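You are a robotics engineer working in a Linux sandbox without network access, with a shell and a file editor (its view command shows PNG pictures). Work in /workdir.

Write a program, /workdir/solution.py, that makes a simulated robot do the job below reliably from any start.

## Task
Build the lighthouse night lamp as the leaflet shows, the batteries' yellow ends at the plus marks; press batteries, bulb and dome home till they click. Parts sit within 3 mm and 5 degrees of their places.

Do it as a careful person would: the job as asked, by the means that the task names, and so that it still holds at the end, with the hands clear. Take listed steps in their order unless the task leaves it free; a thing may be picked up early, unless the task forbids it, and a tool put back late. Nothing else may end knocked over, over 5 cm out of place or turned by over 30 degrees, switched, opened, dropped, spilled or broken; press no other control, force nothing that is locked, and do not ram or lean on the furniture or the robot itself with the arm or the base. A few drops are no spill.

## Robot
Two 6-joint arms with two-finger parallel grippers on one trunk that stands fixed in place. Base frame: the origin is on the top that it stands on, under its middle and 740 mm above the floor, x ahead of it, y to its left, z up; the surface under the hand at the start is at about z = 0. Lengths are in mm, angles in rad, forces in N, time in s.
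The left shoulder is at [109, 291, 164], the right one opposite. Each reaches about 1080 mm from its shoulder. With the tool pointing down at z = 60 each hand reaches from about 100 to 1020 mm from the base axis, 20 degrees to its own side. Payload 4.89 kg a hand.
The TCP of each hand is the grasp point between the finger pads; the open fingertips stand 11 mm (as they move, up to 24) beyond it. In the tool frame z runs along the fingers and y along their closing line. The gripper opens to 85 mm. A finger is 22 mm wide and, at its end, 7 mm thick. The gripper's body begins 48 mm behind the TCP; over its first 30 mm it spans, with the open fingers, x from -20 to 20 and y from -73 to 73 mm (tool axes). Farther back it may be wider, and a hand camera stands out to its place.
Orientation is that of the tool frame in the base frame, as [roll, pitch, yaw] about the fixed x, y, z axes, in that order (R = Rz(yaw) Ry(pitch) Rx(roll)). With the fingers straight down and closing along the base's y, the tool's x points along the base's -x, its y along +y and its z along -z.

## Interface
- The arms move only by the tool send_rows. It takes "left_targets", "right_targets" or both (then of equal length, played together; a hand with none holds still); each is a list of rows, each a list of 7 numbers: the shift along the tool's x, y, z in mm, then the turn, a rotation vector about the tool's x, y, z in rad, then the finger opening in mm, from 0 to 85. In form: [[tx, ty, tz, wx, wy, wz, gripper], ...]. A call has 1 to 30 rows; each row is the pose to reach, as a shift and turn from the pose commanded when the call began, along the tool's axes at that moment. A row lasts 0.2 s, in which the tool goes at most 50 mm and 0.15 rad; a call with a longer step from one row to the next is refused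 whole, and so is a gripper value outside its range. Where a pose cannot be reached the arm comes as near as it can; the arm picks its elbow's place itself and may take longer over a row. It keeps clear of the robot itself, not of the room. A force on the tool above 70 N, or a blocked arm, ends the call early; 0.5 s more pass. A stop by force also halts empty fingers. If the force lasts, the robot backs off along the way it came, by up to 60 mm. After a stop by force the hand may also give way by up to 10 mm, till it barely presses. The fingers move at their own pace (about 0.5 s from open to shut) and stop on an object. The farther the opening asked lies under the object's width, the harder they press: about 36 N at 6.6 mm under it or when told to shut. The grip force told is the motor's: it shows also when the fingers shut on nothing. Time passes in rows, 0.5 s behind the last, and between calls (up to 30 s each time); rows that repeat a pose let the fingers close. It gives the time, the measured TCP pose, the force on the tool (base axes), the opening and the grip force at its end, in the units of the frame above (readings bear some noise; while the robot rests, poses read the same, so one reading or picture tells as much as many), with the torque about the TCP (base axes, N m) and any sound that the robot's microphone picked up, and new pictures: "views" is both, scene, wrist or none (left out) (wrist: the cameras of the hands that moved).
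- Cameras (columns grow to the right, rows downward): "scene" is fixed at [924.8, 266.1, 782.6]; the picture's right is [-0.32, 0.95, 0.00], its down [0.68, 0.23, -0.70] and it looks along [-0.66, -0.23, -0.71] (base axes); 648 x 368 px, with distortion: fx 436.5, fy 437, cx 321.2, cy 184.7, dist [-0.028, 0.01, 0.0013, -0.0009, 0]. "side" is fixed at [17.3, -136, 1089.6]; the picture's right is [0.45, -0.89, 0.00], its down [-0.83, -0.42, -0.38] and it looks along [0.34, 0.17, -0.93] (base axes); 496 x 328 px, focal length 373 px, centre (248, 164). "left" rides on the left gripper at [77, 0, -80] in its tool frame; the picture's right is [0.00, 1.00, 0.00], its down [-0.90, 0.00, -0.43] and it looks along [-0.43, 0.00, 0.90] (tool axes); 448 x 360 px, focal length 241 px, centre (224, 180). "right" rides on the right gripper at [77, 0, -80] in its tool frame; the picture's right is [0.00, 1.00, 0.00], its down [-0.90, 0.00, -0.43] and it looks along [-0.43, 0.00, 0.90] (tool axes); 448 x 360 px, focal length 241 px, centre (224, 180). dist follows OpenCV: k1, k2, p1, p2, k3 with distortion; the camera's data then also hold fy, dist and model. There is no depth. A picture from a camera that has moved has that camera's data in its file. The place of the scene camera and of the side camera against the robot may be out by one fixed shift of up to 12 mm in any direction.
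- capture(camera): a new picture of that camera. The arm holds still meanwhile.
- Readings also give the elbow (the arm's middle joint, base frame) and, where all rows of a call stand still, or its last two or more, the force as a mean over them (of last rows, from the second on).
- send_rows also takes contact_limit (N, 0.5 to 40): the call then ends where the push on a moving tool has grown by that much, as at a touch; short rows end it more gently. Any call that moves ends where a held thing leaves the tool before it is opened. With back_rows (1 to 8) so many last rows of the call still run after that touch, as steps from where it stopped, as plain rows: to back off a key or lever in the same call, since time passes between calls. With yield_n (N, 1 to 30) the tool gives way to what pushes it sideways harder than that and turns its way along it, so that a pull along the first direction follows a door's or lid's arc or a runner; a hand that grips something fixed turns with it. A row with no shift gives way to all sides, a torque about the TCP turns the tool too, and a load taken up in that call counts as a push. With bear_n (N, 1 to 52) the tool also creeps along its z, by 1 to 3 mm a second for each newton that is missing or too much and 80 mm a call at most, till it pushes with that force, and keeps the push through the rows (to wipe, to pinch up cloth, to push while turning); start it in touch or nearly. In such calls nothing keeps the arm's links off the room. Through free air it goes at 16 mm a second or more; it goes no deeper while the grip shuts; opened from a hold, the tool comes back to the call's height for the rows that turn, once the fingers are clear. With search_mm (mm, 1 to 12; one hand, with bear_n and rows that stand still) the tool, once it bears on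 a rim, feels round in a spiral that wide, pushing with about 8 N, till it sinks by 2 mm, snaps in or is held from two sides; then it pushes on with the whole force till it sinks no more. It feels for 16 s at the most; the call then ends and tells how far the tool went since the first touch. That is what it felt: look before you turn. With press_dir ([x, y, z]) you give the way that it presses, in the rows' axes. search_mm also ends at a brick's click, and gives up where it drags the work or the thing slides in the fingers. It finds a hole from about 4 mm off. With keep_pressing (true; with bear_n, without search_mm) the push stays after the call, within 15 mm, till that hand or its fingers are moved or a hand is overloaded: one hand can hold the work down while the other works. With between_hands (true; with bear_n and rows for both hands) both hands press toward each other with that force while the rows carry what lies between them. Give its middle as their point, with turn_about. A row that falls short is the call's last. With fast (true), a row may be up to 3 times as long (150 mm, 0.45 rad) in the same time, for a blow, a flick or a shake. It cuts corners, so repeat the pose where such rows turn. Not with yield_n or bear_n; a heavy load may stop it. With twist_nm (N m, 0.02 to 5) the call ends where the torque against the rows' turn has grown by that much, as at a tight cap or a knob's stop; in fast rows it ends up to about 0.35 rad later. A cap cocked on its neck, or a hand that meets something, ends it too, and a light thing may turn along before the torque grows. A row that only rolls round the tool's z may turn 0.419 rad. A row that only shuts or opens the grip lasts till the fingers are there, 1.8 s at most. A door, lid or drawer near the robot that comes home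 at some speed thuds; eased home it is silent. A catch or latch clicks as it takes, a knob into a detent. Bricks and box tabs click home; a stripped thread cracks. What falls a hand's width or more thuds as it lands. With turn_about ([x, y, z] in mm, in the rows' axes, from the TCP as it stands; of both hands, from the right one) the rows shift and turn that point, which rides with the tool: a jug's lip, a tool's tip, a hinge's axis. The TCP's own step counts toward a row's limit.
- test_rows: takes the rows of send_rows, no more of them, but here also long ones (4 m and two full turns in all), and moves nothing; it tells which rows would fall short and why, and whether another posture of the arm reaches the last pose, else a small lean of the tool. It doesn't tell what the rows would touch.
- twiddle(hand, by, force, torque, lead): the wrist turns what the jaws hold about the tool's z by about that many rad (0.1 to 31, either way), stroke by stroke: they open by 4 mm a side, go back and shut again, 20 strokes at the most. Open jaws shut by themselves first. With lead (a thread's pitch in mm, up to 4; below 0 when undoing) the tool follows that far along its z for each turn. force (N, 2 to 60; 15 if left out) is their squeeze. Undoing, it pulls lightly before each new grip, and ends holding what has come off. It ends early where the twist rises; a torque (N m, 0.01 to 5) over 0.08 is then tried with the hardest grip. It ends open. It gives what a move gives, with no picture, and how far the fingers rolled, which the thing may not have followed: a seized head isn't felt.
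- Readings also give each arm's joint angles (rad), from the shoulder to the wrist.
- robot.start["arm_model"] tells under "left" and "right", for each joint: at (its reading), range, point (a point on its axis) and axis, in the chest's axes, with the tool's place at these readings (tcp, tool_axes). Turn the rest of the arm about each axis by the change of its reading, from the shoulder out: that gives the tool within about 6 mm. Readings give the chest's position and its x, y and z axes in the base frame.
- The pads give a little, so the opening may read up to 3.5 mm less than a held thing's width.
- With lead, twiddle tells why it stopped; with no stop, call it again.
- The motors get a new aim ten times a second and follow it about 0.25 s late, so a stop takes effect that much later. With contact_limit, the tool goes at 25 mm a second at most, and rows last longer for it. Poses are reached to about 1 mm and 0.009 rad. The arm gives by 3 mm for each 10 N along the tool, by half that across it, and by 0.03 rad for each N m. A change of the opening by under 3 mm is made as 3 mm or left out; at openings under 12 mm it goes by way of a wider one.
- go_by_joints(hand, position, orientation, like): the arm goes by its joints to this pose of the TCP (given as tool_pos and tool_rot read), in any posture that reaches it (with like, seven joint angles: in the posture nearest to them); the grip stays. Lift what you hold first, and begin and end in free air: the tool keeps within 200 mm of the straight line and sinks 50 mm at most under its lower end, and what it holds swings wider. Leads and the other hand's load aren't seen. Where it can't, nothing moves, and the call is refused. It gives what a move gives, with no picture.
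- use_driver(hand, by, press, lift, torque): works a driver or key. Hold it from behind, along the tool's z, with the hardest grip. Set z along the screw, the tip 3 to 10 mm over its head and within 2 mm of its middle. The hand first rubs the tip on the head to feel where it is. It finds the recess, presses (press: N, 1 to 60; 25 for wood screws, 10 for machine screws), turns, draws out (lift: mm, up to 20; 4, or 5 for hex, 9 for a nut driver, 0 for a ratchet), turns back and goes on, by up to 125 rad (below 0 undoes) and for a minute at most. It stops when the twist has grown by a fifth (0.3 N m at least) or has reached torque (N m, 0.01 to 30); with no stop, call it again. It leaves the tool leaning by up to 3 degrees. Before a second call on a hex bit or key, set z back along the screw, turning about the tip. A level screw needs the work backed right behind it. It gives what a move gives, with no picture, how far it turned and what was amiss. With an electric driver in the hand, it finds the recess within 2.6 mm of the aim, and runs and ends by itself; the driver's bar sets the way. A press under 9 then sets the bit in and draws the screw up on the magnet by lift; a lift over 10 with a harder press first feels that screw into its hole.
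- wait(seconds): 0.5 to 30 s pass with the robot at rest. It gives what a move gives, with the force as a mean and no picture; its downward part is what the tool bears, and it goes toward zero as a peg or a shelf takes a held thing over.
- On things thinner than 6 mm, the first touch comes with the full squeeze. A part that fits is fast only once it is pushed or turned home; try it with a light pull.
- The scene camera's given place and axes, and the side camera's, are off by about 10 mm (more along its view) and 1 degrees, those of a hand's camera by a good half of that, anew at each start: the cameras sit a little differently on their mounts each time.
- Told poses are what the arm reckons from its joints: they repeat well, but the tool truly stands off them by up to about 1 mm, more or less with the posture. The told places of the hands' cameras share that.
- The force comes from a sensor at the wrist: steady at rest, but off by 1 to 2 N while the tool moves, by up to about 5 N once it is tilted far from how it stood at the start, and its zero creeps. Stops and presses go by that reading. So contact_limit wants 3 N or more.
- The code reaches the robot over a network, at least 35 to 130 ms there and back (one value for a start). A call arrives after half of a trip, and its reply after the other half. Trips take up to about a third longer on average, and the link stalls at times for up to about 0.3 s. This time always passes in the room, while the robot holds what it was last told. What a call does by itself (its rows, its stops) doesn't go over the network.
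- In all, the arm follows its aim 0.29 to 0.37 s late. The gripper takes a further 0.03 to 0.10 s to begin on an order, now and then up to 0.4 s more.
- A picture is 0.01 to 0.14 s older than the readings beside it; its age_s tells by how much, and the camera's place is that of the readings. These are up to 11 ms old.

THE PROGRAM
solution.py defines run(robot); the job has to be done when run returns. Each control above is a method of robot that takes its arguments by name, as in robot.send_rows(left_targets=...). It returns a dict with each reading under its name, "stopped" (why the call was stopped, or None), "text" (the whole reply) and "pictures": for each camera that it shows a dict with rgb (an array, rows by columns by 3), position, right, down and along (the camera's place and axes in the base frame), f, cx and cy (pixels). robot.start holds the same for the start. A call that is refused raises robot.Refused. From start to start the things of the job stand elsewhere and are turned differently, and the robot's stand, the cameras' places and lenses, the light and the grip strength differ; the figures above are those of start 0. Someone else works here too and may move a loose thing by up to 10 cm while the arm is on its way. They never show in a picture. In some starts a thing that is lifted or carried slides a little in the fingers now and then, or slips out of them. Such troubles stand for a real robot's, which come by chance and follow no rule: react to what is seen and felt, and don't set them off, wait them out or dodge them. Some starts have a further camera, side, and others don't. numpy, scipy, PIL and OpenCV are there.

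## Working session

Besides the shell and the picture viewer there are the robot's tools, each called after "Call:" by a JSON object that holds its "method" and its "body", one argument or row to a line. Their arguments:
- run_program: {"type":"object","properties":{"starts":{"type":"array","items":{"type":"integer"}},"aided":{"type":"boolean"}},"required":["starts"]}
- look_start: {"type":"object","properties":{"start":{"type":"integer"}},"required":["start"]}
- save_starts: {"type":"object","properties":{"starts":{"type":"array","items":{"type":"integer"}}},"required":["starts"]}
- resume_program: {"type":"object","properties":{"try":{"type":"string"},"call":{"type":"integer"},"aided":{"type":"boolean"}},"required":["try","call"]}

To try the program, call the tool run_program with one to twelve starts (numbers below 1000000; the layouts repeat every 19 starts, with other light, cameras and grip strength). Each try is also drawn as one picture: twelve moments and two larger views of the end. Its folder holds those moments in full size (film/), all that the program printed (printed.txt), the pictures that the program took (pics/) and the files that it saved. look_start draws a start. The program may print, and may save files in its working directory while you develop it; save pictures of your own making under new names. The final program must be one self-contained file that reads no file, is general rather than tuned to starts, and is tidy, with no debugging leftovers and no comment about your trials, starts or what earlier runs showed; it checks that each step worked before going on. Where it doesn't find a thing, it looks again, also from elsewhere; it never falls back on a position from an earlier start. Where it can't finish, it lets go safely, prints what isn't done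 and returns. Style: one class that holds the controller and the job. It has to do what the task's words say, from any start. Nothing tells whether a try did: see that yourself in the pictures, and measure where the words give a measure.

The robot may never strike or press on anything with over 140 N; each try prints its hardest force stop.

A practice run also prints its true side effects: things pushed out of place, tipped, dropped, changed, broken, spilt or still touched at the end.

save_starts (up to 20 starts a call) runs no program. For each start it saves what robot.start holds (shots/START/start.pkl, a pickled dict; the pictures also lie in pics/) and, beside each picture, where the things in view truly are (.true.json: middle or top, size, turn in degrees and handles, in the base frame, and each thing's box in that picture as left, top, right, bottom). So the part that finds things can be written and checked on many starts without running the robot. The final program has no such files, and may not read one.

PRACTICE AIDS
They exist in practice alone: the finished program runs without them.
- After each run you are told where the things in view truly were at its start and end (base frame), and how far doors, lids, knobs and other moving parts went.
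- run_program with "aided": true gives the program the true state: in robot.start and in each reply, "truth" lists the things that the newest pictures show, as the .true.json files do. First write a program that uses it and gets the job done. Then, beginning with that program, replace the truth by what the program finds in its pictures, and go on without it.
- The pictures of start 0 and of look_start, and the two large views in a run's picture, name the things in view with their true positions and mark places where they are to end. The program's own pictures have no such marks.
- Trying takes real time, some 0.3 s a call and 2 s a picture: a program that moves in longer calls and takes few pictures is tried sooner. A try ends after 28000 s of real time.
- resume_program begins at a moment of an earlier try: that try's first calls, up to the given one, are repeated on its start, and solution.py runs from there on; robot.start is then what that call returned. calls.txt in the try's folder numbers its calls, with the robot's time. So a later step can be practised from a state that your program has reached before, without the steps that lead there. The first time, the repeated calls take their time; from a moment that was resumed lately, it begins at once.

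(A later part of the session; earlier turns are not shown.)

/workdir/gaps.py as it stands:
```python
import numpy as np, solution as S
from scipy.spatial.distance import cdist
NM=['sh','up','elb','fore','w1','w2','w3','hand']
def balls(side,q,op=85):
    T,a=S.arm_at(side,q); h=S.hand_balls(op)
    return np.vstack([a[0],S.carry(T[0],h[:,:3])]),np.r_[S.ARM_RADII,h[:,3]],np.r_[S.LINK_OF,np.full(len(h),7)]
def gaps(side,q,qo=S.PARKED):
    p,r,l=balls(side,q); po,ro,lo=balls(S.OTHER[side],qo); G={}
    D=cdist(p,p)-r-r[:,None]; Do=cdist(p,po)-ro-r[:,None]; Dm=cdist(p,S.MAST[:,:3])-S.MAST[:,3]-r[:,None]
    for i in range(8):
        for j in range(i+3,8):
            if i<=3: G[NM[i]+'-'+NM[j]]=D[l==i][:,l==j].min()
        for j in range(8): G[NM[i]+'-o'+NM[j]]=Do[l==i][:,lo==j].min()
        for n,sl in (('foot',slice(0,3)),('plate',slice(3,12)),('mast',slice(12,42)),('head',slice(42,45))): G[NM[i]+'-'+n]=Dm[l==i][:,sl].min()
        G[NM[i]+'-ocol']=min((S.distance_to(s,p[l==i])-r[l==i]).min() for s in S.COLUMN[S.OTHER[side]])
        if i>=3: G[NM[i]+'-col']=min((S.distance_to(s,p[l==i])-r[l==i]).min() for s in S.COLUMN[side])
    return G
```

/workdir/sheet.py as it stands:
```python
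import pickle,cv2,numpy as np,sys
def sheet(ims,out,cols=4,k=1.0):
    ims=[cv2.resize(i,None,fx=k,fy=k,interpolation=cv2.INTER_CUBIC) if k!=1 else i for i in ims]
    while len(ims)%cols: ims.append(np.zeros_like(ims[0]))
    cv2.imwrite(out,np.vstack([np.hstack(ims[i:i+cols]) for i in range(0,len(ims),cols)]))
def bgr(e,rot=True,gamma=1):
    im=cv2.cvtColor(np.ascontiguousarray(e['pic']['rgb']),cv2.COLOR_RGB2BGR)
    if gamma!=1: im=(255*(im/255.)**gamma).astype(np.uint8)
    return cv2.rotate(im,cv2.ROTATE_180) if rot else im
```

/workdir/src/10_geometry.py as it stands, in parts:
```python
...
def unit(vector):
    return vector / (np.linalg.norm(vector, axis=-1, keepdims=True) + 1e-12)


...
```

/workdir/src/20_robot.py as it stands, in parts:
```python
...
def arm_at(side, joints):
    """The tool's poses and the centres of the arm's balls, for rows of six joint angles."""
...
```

Call:
{"method": "run_program", "body": {
  "starts": [0,14],
  "aided": true
}}

```text
start 0: the program ran to its end; ended at 56 s after 557 calls; force stops 0; side effects: none; picture: runs/011_start0/film.png
truly, at the start (base frame, mm): keeper house middle [419.0, -185.0, 29.0], turned 54.0 degrees; house roof middle [395.0, -300.0, 32.0], turned -90.0 degrees; widest tower ring middle [390.0, 188.0, 27.0], turned 89.0 degrees; second widest tower ring middle [483.0, 390.0, 24.0], turned 159.0 degrees; second narrowest tower ring middle [442.0, 295.0, 27.0], turned 36.0 degrees; narrowest tower ring middle [320.0, 210.0, 27.0], turned -90.0 degrees; lantern gallery middle [485.0, -305.0, 17.0], turned 107.0 degrees; lantern tube middle [87.0, 281.0, 16.0], turned -94.0 degrees; poplar tree middle [151.0, -119.0, 28.0], turned 50.0 degrees; poplar tree middle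 [149.0, 166.0, 28.0], turned -81.0 degrees; lamp battery middle [160.0, -56.0, 7.0], turned 162.0 degrees; lamp battery middle [130.0, -160.0, 7.0], turned 2.0 degrees; lantern bulb middle [183.0, 390.0, 7.0], turned -90.0 degrees; lantern dome middle [125.0, -302.0, 16.0], turned 68.0 degrees; lighthouse leaflet middle [600.0, 20.0, 133.0], turned -90.0 degrees; lighthouse island base middle [335.0, 20.0, 26.0], turned -90.0 degrees
truly, at the end (base frame, mm): keeper house middle [419.0, -185.0, 29.0], turned 54.0 degrees; house roof middle [395.0, -300.0, 32.0], turned -90.0 degrees; widest tower ring middle [390.0, 188.0, 27.0], turned 89.0 degrees; second widest tower ring middle [483.0, 390.0, 24.0], turned 159.0 degrees; second narrowest tower ring middle [442.0, 295.0, 27.0], turned 36.0 degrees; narrowest tower ring middle [320.0, 210.0, 27.0], turned -90.0 degrees; lantern gallery middle [485.0, -305.0, 17.0], turned 107.0 degrees; lantern tube middle [87.0, 281.0, 16.0], turned -94.0 degrees; poplar tree middle [151.0, -119.0, 28.0], turned 50.0 degrees; poplar tree middle [149.0, 166.0, 28.0], turned -81.0 degrees; lamp battery middle [160.0, -56.0, 7.0], turned 162.0 degrees; lamp battery middle [130.0, -160.0, 7.0], turned 2.0 degrees; lantern bulb middle [183.0, 390.0, 7.0], turned -90.0 degrees; lantern dome middle [125.0, -302.0, 16.0], turned 68.0 degrees; lighthouse island base middle [335.0, 20.0, 26.0], turned -90.0 degrees; lighthouse kit board middle [335.0, 20.0, 10.0], turned -90.0 degrees
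True
True
True
550

start 14: the program ran to its end; ended at 57 s after 557 calls; force stops 0; side effects: none; picture: runs/011_start14/film.png
truly, at the start (base frame, mm): keeper house middle [395.0, -180.0, 29.0], turned -90.0 degrees; house roof middle [472.0, -344.0, 32.0], turned -172.0 degrees; widest tower ring middle [425.0, 237.0, 27.0], turned -104.0 degrees; second widest tower ring middle [484.0, 389.0, 24.0], turned 25.0 degrees; second narrowest tower ring middle [390.0, 332.0, 27.0], turned 96.0 degrees; narrowest tower ring middle [320.0, 210.0, 27.0], turned -90.0 degrees; lantern gallery middle [305.0, -305.0, 20.0], turned -90.0 degrees; lantern tube middle [235.0, 310.0, 25.0], turned -90.0 degrees; poplar tree middle [145.0, -71.0, 28.0], turned -70.0 degrees; poplar tree middle [126.0, 235.0, 28.0], turned -85.0 degrees; lamp battery middle [166.0, -122.0, 7.0], turned -158.0 degrees; lamp battery middle [149.0, 9.0, 7.0], turned 14.0 degrees; lantern bulb middle [200.0, 424.0, 7.0], turned 77.0 degrees; lantern dome middle [133.0, -281.0, 16.0], turned 160.0 degrees; lighthouse leaflet middle [594.0, 9.0, 133.0], turned -89.0 degrees; lighthouse island base middle [335.0, 20.0, 26.0], turned -90.0 degrees
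truly, at the end (base frame, mm): keeper house middle [395.0, -180.0, 29.0], turned -90.0 degrees; house roof middle [472.0, -344.0, 32.0], turned -172.0 degrees; widest tower ring middle [425.0, 237.0, 27.0], turned -104.0 degrees; second widest tower ring middle [484.0, 389.0, 24.0], turned 25.0 degrees; second narrowest tower ring middle [390.0, 332.0, 27.0], turned 96.0 degrees; narrowest tower ring middle [320.0, 210.0, 27.0], turned -90.0 degrees; lantern gallery middle [305.0, -305.0, 20.0], turned -90.0 degrees; lantern tube middle [235.0, 310.0, 25.0], turned -90.0 degrees; poplar tree middle [145.0, -71.0, 28.0], turned -70.0 degrees; poplar tree middle [126.0, 235.0, 28.0], turned -85.0 degrees; lamp battery middle [166.0, -122.0, 7.0], turned -158.0 degrees; lamp battery middle [149.0, 9.0, 7.0], turned 14.0 degrees; lantern bulb middle [200.0, 424.0, 7.0], turned 77.0 degrees; lantern dome middle [133.0, -281.0, 16.0], turned 160.0 degrees; lighthouse island base middle [335.0, 20.0, 26.0], turned -90.0 degrees; lighthouse kit board middle [335.0, 20.0, 10.0], turned -90.0 degrees
True
True
True
550
```

```bash
cd /workdir && cat > tmp.py <<'E'
from gaps import *
import pickle,re,glob,collections
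O=sum([pickle.load(open(f,'rb')) for f in glob.glob('runs/011_*/probe.pkl')],[])
C=collections.Counter()
for o in O:
    m=re.search(r'\(row \d+: ([^;]*)',o['text']); o['why']=m.group(1) if m else None
    C[(o['col'][1],o['why'],o['first'] is not None and o['first']<1)]+=1
for k,v in C.items(): print(k,v)
import matplotlib; matplotlib.use('Agg'); import matplotlib.pyplot as plt
E
python3 tmp.py 2>&1 | tail -20; cat > tmp2.py <<'E'
from gaps import *
import pickle,re,glob,collections,cv2
O=sum([pickle.load(open(f,'rb')) for f in glob.glob('runs/011_*/probe.pkl')],[])
P=[o for o in O if o['col'][1]<0 and o['first'] and o['first']>=1 and 'body' in o['text']]
rows=[]
for o in P:
    q=(o['Q'][o['first']]+o['Q'][o['first']-1])/2; T=S.arm_at('left',q)[0][0]
    G=gaps('left',q); d=S.unit((T[:3,3]-o['col'])*[1,1,0]); r=np.linalg.norm((T[:3,3]-o['col'])[:2])
    tilt=np.degrees(np.arccos(-T[2,2])); 
    rows.append((round(T[2,3]),round(tilt),round(np.degrees(np.arctan2(d@T[:3,1],d@T[:3,0]))),int(o['op']),round(r),round(np.degrees(np.arctan2(d[1],d[0]))),[(n,round(v)) for n,v in sorted(G.items(),key=lambda x:x[1])[:2]]))
for r in sorted(rows):
    if r[0] in(22,30) and r[1] in (0,30,60): print(r)
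E
python3 tmp2.py
```

```text
(np.float64(-420.0), 'the arm would meet the other arm', False) 218
(np.float64(-420.0), "the arm would meet the robot's body", False) 236
(np.float64(-420.0), None, False) 6
(np.float64(420.0), "the arm would meet the robot's body", False) 265
(np.float64(420.0), None, False) 195
(np.float64(0.0), "the arm would meet the robot's body", False) 86
(np.float64(0.0), None, False) 94
Traceback (most recent call last):
  File "/workdir/tmp.py", line 9, in <module>
    import matplotlib; matplotlib.use('Agg'); import matplotlib.pyplot as plt
    ^^^^^^^^^^^^^^^^^
ModuleNotFoundError: No module named 'matplotlib'
(22, 0, -126, 50, 160, 80, [('hand-ocol', 32), ('hand-osh', 48)])
(22, 0, -116, 50, 167, 83, [('hand-ocol', 31), ('hand-osh', 47)])
(22, 0, -103, 50, 167, 71, [('hand-ocol', 25), ('hand-osh', 49)])
(22, 0, -86, 85, 173, -6, [('elb-mast', 24), ('hand-ocol', 29)])
(22, 0, -79, 25, 173, 64, [('hand-ocol', 30), ('hand-osh', 63)])
(22, 0, 4, 85, 140, 2, [('hand-ocol', 13), ('elb-mast', 19)])
(22, 0, 11, 50, 173, -7, [('elb-mast', 24), ('up-mast', 36)])
(22, 0, 41, 85, 147, 94, [('hand-ocol', 25), ('hand-osh', 31)])
(22, 0, 43, 85, 153, 32, [('hand-ocol', 32), ('elb-mast', 46)])
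(22, 0, 56, 85, 160, 77, [('hand-ocol', 31), ('hand-osh', 48)])
(22, 0, 67, 50, 173, 88, [('hand-ocol', 34), ('hand-osh', 50)])
(22, 0, 71, 50, 167, 3, [('hand-ocol', 28), ('elb-mast', 31)])
(22, 0, 71, 85, 167, 69, [('hand-ocol', 28), ('hand-osh', 51)])
(22, 0, 74, 85, 173, 62, [('hand-ocol', 32), ('hand-osh', 60)])
(22, 0, 92, 25, 180, 48, [('hand-ocol', 35), ('elb-mast', 66)])
(22, 0, 113, 25, 160, 37, [('hand-ocol', 23), ('elb-mast', 52)])
(22, 0, 116, 50, 167, 23, [('hand-ocol', 30), ('elb-mast', 46)])
(22, 0, 119, 25, 167, 68, [('hand-ocol', 33), ('hand-osh', 56)])
(22, 0, 123, 50, 160, 54, [('hand-ocol', 30), ('hand-osh', 53)])
(22, 0, 124, 50, 167, 67, [('hand-ocol', 36), ('hand-osh', 51)])
(22, 0, 125, 50, 160, 26, [('hand-ocol', 31), ('elb-mast', 46)])
(22, 30, -164, 85, 120, 28, [('hand-ocol', 11), ('elb-mast', 39)])
(22, 30, -160, 25, 120, 28, [('hand-ocol', 24), ('hand-osh', 58)])
(22, 30, -132, 25, 133, 48, [('hand-ocol', 16), ('hand-osh', 43)])
(22, 30, -85, 85, 153, 2, [('hand-ocol', 29), ('fore-w3', 69)])
(22, 30, -82, 50, 153, -4, [('hand-ocol', 29), ('fore-w3', 69)])
(22, 30, -70, 85, 173, 50, [('hand-ocol', 37), ('w2-plate', 48)])
(22, 30, -61, 85, 147, 66, [('hand-ocol', 22), ('hand-osh', 69)])
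(22, 30, -49, 85, 140, 70, [('hand-ocol', 24), ('fore-w3', 70)])
(22, 30, -44, 85, 127, 86, [('hand-ocol', 12), ('hand-osh', 49)])
(22, 30, -22, 25, 113, 18, [('hand-ocol', 17), ('elb-mast', 56)])
(22, 30, -10, 25, 107, 30, [('hand-ocol', 19), ('hand-osh', 50)])
(22, 30, -4, 25, 93, 35, [('hand-ocol', 12), ('hand-osh', 47)])
(22, 30, 3, 25, 107, 23, [('hand-ocol', 24), ('hand-osh', 62)])
(22, 30, 13, 50, 107, 29, [('hand-ocol', 17), ('hand-osh', 55)])
(22, 30, 18, 50, 120, 30, [('hand-ocol', 25), ('fore-w3', 69)])
(22, 30, 34, 85, 127, 38, [('hand-ocol', 21), ('fore-w3', 70)])
(22, 30, 39, 25, 120, 3, [('hand-ocol', 11), ('elb-mast', 62)])
(22, 30, 48, 85, 140, 58, [('hand-ocol', 24), ('fore-w3', 69)])
(22, 30, 50, 50, 140, 28, [('hand-ocol', 24), ('fore-w3', 69)])
(22, 30, 64, 25, 147, 35, [('hand-ocol', 24), ('fore-w3', 71)])
(22, 30, 79, 25, 147, 28, [('hand-ocol', 18), ('elb-mast', 60)])
(22, 30, 98, 25, 140, 22, [('hand-ocol', 15), ('fore-w3', 70)])
(22, 30, 104, 25, 147, 8, [('hand-ocol', 22), ('fore-w3', 69)])
(22, 30, 119, 50, 147, 47, [('hand-ocol', 26), ('fore-w3', 69)])
(22, 30, 142, 50, 133, 6, [('hand-ocol', 23), ('fore-w3', 69)])
(22, 30, 148, 25, 120, 22, [('hand-ocol', 16), ('hand-osh', 47)])
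(22, 30, 162, 85, 120, 23, [('hand-ocol', 19), ('hand-osh', 38)])
(22, 60, -172, 50, 107, 19, [('hand-ocol', 22), ('fore-w3', 63)])
(22, 60, -151, 85, 107, 38, [('hand-ocol', 14), ('fore-w3', 64)])
(22, 60, -148, 85, 120, 17, [('hand-ocol', 25), ('fore-w3', 63)])
(22, 60, -80, 25, 133, 7, [('hand-ocol', 28), ('fore-w3', 63)])
(22, 60, -79, 25, 127, 18, [('hand-ocol', 26), ('fore-w3', 63)])
(22, 60, -74, 85, 147, 65, [('hand-ocol', 29), ('fore-w3', 63)])
(22, 60, -61, 50, 120, 35, [('hand-ocol', 2), ('up-mast', 63)])
(22, 60, -61, 50, 120, 38, [('hand-ocol', 13), ('fore-w3', 63)])
(22, 60, -54, 50, 113, 42, [('hand-ocol', 11), ('fore-w3', 63)])
(22, 60, -30, 25, 127, 19, [('hand-ocol', 30), ('fore-w3', 64)])
(22, 60, -1, 85, 93, 43, [('hand-ocol', 12), ('fore-w3', 56)])
(22, 60, 47, 85, 127, 48, [('hand-ocol', 25), ('fore-w3', 60)])
(22, 60, 114, 25, 147, 35, [('hand-ocol', 23), ('w2-plate', 42)])
(30, 0, -112, 85, 167, 85, [('hand-ocol', 29), ('hand-osh', 41)])
(30, 0, -111, 25, 167, 3, [('hand-ocol', 29), ('elb-mast', 31)])
(30, 0, -21, 50, 160, -4, [('elb-mast', 22), ('hand-ocol', 32)])
(30, 0, 10, 85, 173, -7, [('elb-mast', 23), ('up-mast', 36)])
(30, 0, 42, 85, 147, 96, [('hand-osh', 25), ('hand-ocol', 25)])
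(30, 0, 45, 25, 153, 23, [('hand-ocol', 34), ('elb-mast', 42)])
(30, 0, 52, 50, 160, 30, [('hand-ocol', 36), ('elb-mast', 49)])
(30, 0, 73, 50, 173, 1, [('elb-mast', 32), ('hand-ocol', 33)])
(30, 0, 89, 85, 173, 70, [('hand-ocol', 29), ('hand-osh', 53)])
(30, 0, 103, 85, 173, 66, [('hand-ocol', 31), ('hand-osh', 60)])
(30, 0, 115, 25, 167, 25, [('hand-ocol', 31), ('elb-mast', 49)])
(30, 30, -61, 50, 140, 81, [('hand-ocol', 20), ('w2-plate', 51)])
(30, 30, -40, 50, 120, 44, [('hand-ocol', 11), ('hand-osh', 67)])
(30, 30, 14, 25, 113, 50, [('hand-ocol', 23), ('hand-osh', 60)])
(30, 30, 24, 85, 113, 41, [('hand-ocol', 14), ('hand-osh', 45)])
(30, 30, 29, 25, 127, 30, [('hand-ocol', 24), ('fore-w3', 69)])
(30, 30, 43, 25, 127, 68, [('hand-ocol', 16), ('w2-plate', 59)])
(30, 30, 53, 25, 147, 39, [('hand-ocol', 30), ('fore-w3', 69)])
(30, 30, 61, 50, 133, 17, [('hand-ocol', 13), ('elb-mast', 51)])
(30, 30, 78, 50, 153, 46, [('hand-ocol', 30), ('fore-w3', 71)])
(30, 30, 83, 25, 147, 5, [('hand-ocol', 22), ('fore-w3', 69)])
(30, 30, 138, 25, 140, 14, [('hand-ocol', 28), ('elb-mast', 69)])
(30, 30, 145, 85, 127, 17, [('hand-ocol', 19), ('hand-osh', 49)])
(30, 60, -173, 85, 107, 8, [('hand-ocol', 18), ('fore-w3', 63)])
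(30, 60, -63, 25, 147, 60, [('hand-ocol', 27), ('fore-w3', 64)])
(30, 60, -16, 25, 127, 3, [('hand-ocol', 38), ('fore-w3', 64)])
(30, 60, 6, 50, 100, 33, [('hand-ocol', 13), ('fore-w3', 60)])
(30, 60, 30, 50, 120, 62, [('hand-ocol', 28), ('fore-w3', 63)])
(30, 60, 49, 50, 127, 25, [('hand-ocol', 24), ('fore-w3', 66)])
(30, 60, 60, 50, 133, 81, [('hand-ocol', 24), ('fore-w3', 63)])
(30, 60, 138, 25, 133, 57, [('hand-ocol', 39), ('w2-plate', 51)])
(30, 60, 152, 85, 127, 7, [('hand-ocol', 36), ('fore-w3', 63)])
(30, 60, 170, 50, 100, 76, [('hand-ocol', 8), ('fore-w3', 63)])
```

```bash
cd /workdir && cat > tmp2.py <<'E'
from gaps import *
import pickle,re,glob,collections,cv2
from scipy.optimize import least_squares
O=sum([pickle.load(open(f,'rb')) for f in glob.glob('runs/011_*/probe.pkl')],[])
P=[o for o in O if o['first'] and o['first']>=1]
for o in P:
    o['q']=(o['Q'][o['first']]+o['Q'][o['first']-1])/2; o['G']=gaps('left',o['q']); o['T']=S.arm_at('left',o['q'])[0][0]
for c in (-420,420,0):
  for w in ('body','other arm'):
    C=collections.defaultdict(list)
    for o in P:
        if o['col'][1]==c and w in o['text'].split(';')[0]:
            n,v=min(o['G'].items(),key=lambda x:x[1]); C[n].append(v)
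    for n,v in C.items(): print(c,w,n,len(v),np.round(np.percentile(v,[0,10,50,90,100])))
A=[o for o in P if o['col'][1]!=0 and 'body' in o['text'].split(';')[0] and min(o['G'],key=o['G'].get) in('hand-ocol','hand-col')]
T=np.array([o['T'] for o in A]); col=np.array([o['col'] for o in A])
def model(x,full=False):
    b=x[1:].reshape(-1,4); b=np.vstack([b,b*[1,-1,1,1]])
    p=np.einsum('nij,kj->nki',T[:,:3,:3],b[:,:3])+T[:,None,:3,3]
    d=np.sqrt(((p[...,:2]-col[:,None,:2])**2).sum(-1)+np.maximum(p[...,2]-x[0],0)**2)-76-b[:,3]
    return d if full else d.min(1)
best=None; rng=np.random.default_rng(0)
for k in range(30):
    b=np.array([[0,40,-60,50],[0,40,0,20],[77,0,-90,35],[0,0,-130,55]],float)+rng.normal(size=(4,4))*12
    s=least_squares(model,np.r_[100,b.ravel()],loss='soft_l1',f_scale=2)
    if best is None or s.cost<best.cost: best=s
print(len(A),best.x[0],np.round(best.x[1:].reshape(-1,4)),np.round(np.percentile(best.fun,[0,2,10,50,90,98,100]),1),np.bincount(model(best.x,True).argmin(1)%4))
E
python3 tmp2.py
```

```text
-420 body hand-ocol 225 [-1. 12. 24. 33. 40.]
-420 body w2-plate 2 [15. 16. 17. 19. 20.]
-420 body hand-osh 4 [19. 19. 22. 29. 30.]
-420 body elb-mast 5 [22. 22. 24. 29. 32.]
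-420 other arm hand-ocol 206 [-10.  -1.  10.  18.  25.]
-420 other arm hand-osh 10 [ 4.  8. 10. 19. 21.]
-420 other arm w3-oup 1 [2. 2. 2. 2. 2.]
-420 other arm w2-plate 1 [19. 19. 19. 19. 19.]
420 body hand-col 70 [12. 19. 26. 34. 37.]
420 body sh-hand 181 [-5.  7. 19. 25. 34.]
420 body elb-mast 13 [-16. -10.   3.  18.  19.]
420 body fore-col 1 [29. 29. 29. 29. 29.]
0 body hand-plate 59 [-39. -33. -23.  -7.  -2.]
0 body hand-foot 17 [-22. -13.  -3.  -1.   0.]
0 body hand-mast 10 [-20. -20. -15. -10.  -6.]
295 65.25749583654293 [[  -9.   52.    7.   23.]
 [  27.   59.   28.   -1.]
 [   8.    0. -103.   81.]
 [  -0.  -53.  -64.   48.]] [-34.4 -15.6  -9.3   0.2   5.4   8.9  52.4] [144  77  14  60]
```

```bash
cd /workdir && cat > tmp2.py <<'E'
from gaps import *
import pickle,re,glob,collections,cv2
from scipy.optimize import least_squares
O=sum([pickle.load(open(f,'rb')) for f in glob.glob('runs/011_*/probe.pkl')],[])
P=[o for o in O if o['first'] and o['first']>=1]
for o in P:
    o['q']=(o['Q'][o['first']]+o['Q'][o['first']-1])/2; o['G']=gaps('left',o['q']); o['T']=S.arm_at('left',o['q'])[0][0]
ok=lambda o: min(v for n,v in o['G'].items() if 'hand' not in n and 'mast' in n or 'plate' in n)>34
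A=[o for o in P if o['col'][1]!=0 and ok(o)]
kind=np.array([(0 if 'body' in o['text'].split(';')[0] else 1) if o['col'][1]<0 else (2 if min(o['G'],key=o['G'].get)=='hand-col' else 3) for o in A])
T=np.array([o['T'] for o in A]); col=np.array([o['col'] for o in A])
# distance of tool points from column axis at boundary
for k in range(4):
    m=kind==k; print(k,m.sum(),'tcp z',np.percentile(T[m,2,3],[0,25,50,75,100]))
def model(x,sel,full=False):
    b=x[4:].reshape(-1,4); b=np.vstack([b,b*[1,-1,1,1]])
    p=np.einsum('nij,kj->nki',T[sel,:3,:3],b[:,:3])+T[sel,None,:3,3]
    rad=np.linalg.norm(p[...,:2]-col[sel,None,:2],axis=-1)
    d0=np.hypot(np.maximum(rad-76,0),np.maximum(p[...,2]-x[0],0))+np.minimum(rad-76,0)-b[:,3]
    d1=np.hypot(rad,p[...,2]-np.clip(p[...,2],x[1],x[2]))-x[3]-b[:,3]
    d=np.where((kind[sel]==1)[:,None],d1,d0)
    return d if full else d.min(1)
rng=np.random.default_rng(0); sel=kind<3
for K in (4,6):
  best=None
  for k in range(25):
    b=np.array([[0,50,-60,45],[0,50,0,25],[77,0,-90,35],[0,0,-110,65],[0,40,-30,40],[-30,0,-100,40]],float)[:K]+rng.normal(size=(K,4))*8
    s=least_squares(model,np.r_[80,120,220,65,b.ravel()],args=(sel,),loss='soft_l1',f_scale=2,max_nfev=60)
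    if best is None or s.cost<best.cost: best=s
  print(np.round(best.x[:4]),np.round(best.x[4:].reshape(-1,4)).tolist(),np.round(np.percentile(best.fun,[0,2,10,50,90,98,100]),1),np.bincount(model(best.x,sel,True).argmin(1)%K))
E
python3 tmp2.py
```

```text
0 219 tcp z [21.9954887  22.00017903 29.99588388 49.99766396 90.00317959]
1 198 tcp z [ 21.99937752  50.00001458  90.00357964 150.00203639 150.00924916]
2 70 tcp z [ 21.99935536  22.01681301  30.00689942  50.0075773  150.04607567]
3 174 tcp z [ 22.00858139  50.0424876   90.04420421 150.02947443 150.0574423 ]
[ 81. 143. 172.  57.] [[1.0, 58.0, -61.0, 42.0], [0.0, 44.0, 0.0, 35.0], [67.0, -0.0, -106.0, 50.0], [-24.0, 7.0, -102.0, 52.0]] [-29.9 -13.2  -7.8  -0.    5.3   9.2  61.9] [ 86 299  68  34]
[ 76. 142. 172.  57.] [[0.0, 58.0, -57.0, 42.0], [-8.0, 51.0, 5.0, 26.0], [69.0, -0.0, -105.0, 49.0], [-17.0, -1.0, -104.0, 61.0], [2.0, 42.0, 1.0, 34.0], [-38.0, 16.0, -96.0, 36.0]] [-26.9 -12.8  -8.    0.    5.3   8.9  64.9] [ 90 138  67  14 158  20]
```

```bash
cd /workdir && cat >> tmp2.py <<'E'
op=np.array([o['op'] for o in A])[sel]; w=model(best.x,sel,True).argmin(1)%6
for j in range(6):
    print(j,[(o,int(((op==o)&(w==j)).sum()),np.round(np.median(best.fun[(op==o)&(w==j)]),1) if ((op==o)&(w==j)).any() else None) for o in (25,50,85)])
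az=np.degrees(np.arctan2((T[:,1,3]-col[:,1])*-np.sign(col[:,1]),T[:,0,3]-col[:,0]))[sel]
for k in (0,1,2): print(k,[(a,np.round(np.median(best.fun[(kind[sel]==k)&(az>a)&(az<a+20)]),1)) for a in range(-20,100,20)])
E
sed -i 's/for K in (4,6)/for K in (6,)/; s/range(25)/range(6)/' tmp2.py; python3 tmp2.py 2>/dev/null | tail -10
```

```text
[ 83. 143. 173.  57.] [[1.0, 59.0, -63.0, 42.0], [-6.0, 60.0, -15.0, 24.0], [70.0, 1.0, -105.0, 47.0], [-6.0, -9.0, -101.0, 60.0], [0.0, 44.0, 0.0, 35.0], [-26.0, -8.0, -102.0, 50.0]] [-31.6 -13.2  -7.9   0.    5.3   8.9  60.6] [ 84   9  68   0 292  34]
0 [(25, 29, np.float64(1.0)), (50, 32, np.float64(-0.2)), (85, 23, np.float64(-0.6))]
1 [(25, 2, np.float64(-1.5)), (50, 2, np.float64(-7.6)), (85, 5, np.float64(0.2))]
2 [(25, 17, np.float64(0.1)), (50, 24, np.float64(-0.2)), (85, 27, np.float64(-0.5))]
3 [(25, 0, None), (50, 0, None), (85, 0, None)]
4 [(25, 108, np.float64(1.2)), (50, 97, np.float64(-0.7)), (85, 87, np.float64(-0.5))]
5 [(25, 9, np.float64(-0.4)), (50, 15, np.float64(0.2)), (85, 10, np.float64(0.5))]
0 [(-20, np.float64(1.6)), (0, np.float64(-0.9)), (20, np.float64(-0.5)), (40, np.float64(0.1)), (60, np.float64(0.2)), (80, np.float64(-0.8))]
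1 [(-20, np.float64(-2.3)), (0, np.float64(-3.7)), (20, np.float64(-0.4)), (40, np.float64(-0.3)), (60, np.float64(2.1)), (80, np.float64(1.6))]
2 [(-20, np.float64(1.7)), (0, np.float64(-0.3)), (20, np.float64(-3.7)), (40, np.float64(4.0)), (60, np.float64(1.7)), (80, np.float64(nan))]
```

```bash
cd /workdir && cat > tmp.py <<'E'
from sheet import *
import glob
ims=[]
for n in ('bulb','dome','gallery','tube'):
    row=[]
    for d in ('010_start1','010_start3','010_start5','010_start18'):
        L=pickle.load(open(f'runs/{d}/log.pkl','rb'))
        es=[e for e in L if isinstance(e['name'],tuple) and n in e['name'][0]]
        for e in (es+es)[:2]:
            r=40 if n=='bulb' else 58
            row.append(cv2.resize(bgr(e,gamma=.8)[180-r:180+r,224-r:224+r],(240,240),interpolation=cv2.INTER_CUBIC))
    ims+=row
sheet(ims,'v/a.png',8)
E
python3 tmp.py
```

```text
(no output)
```

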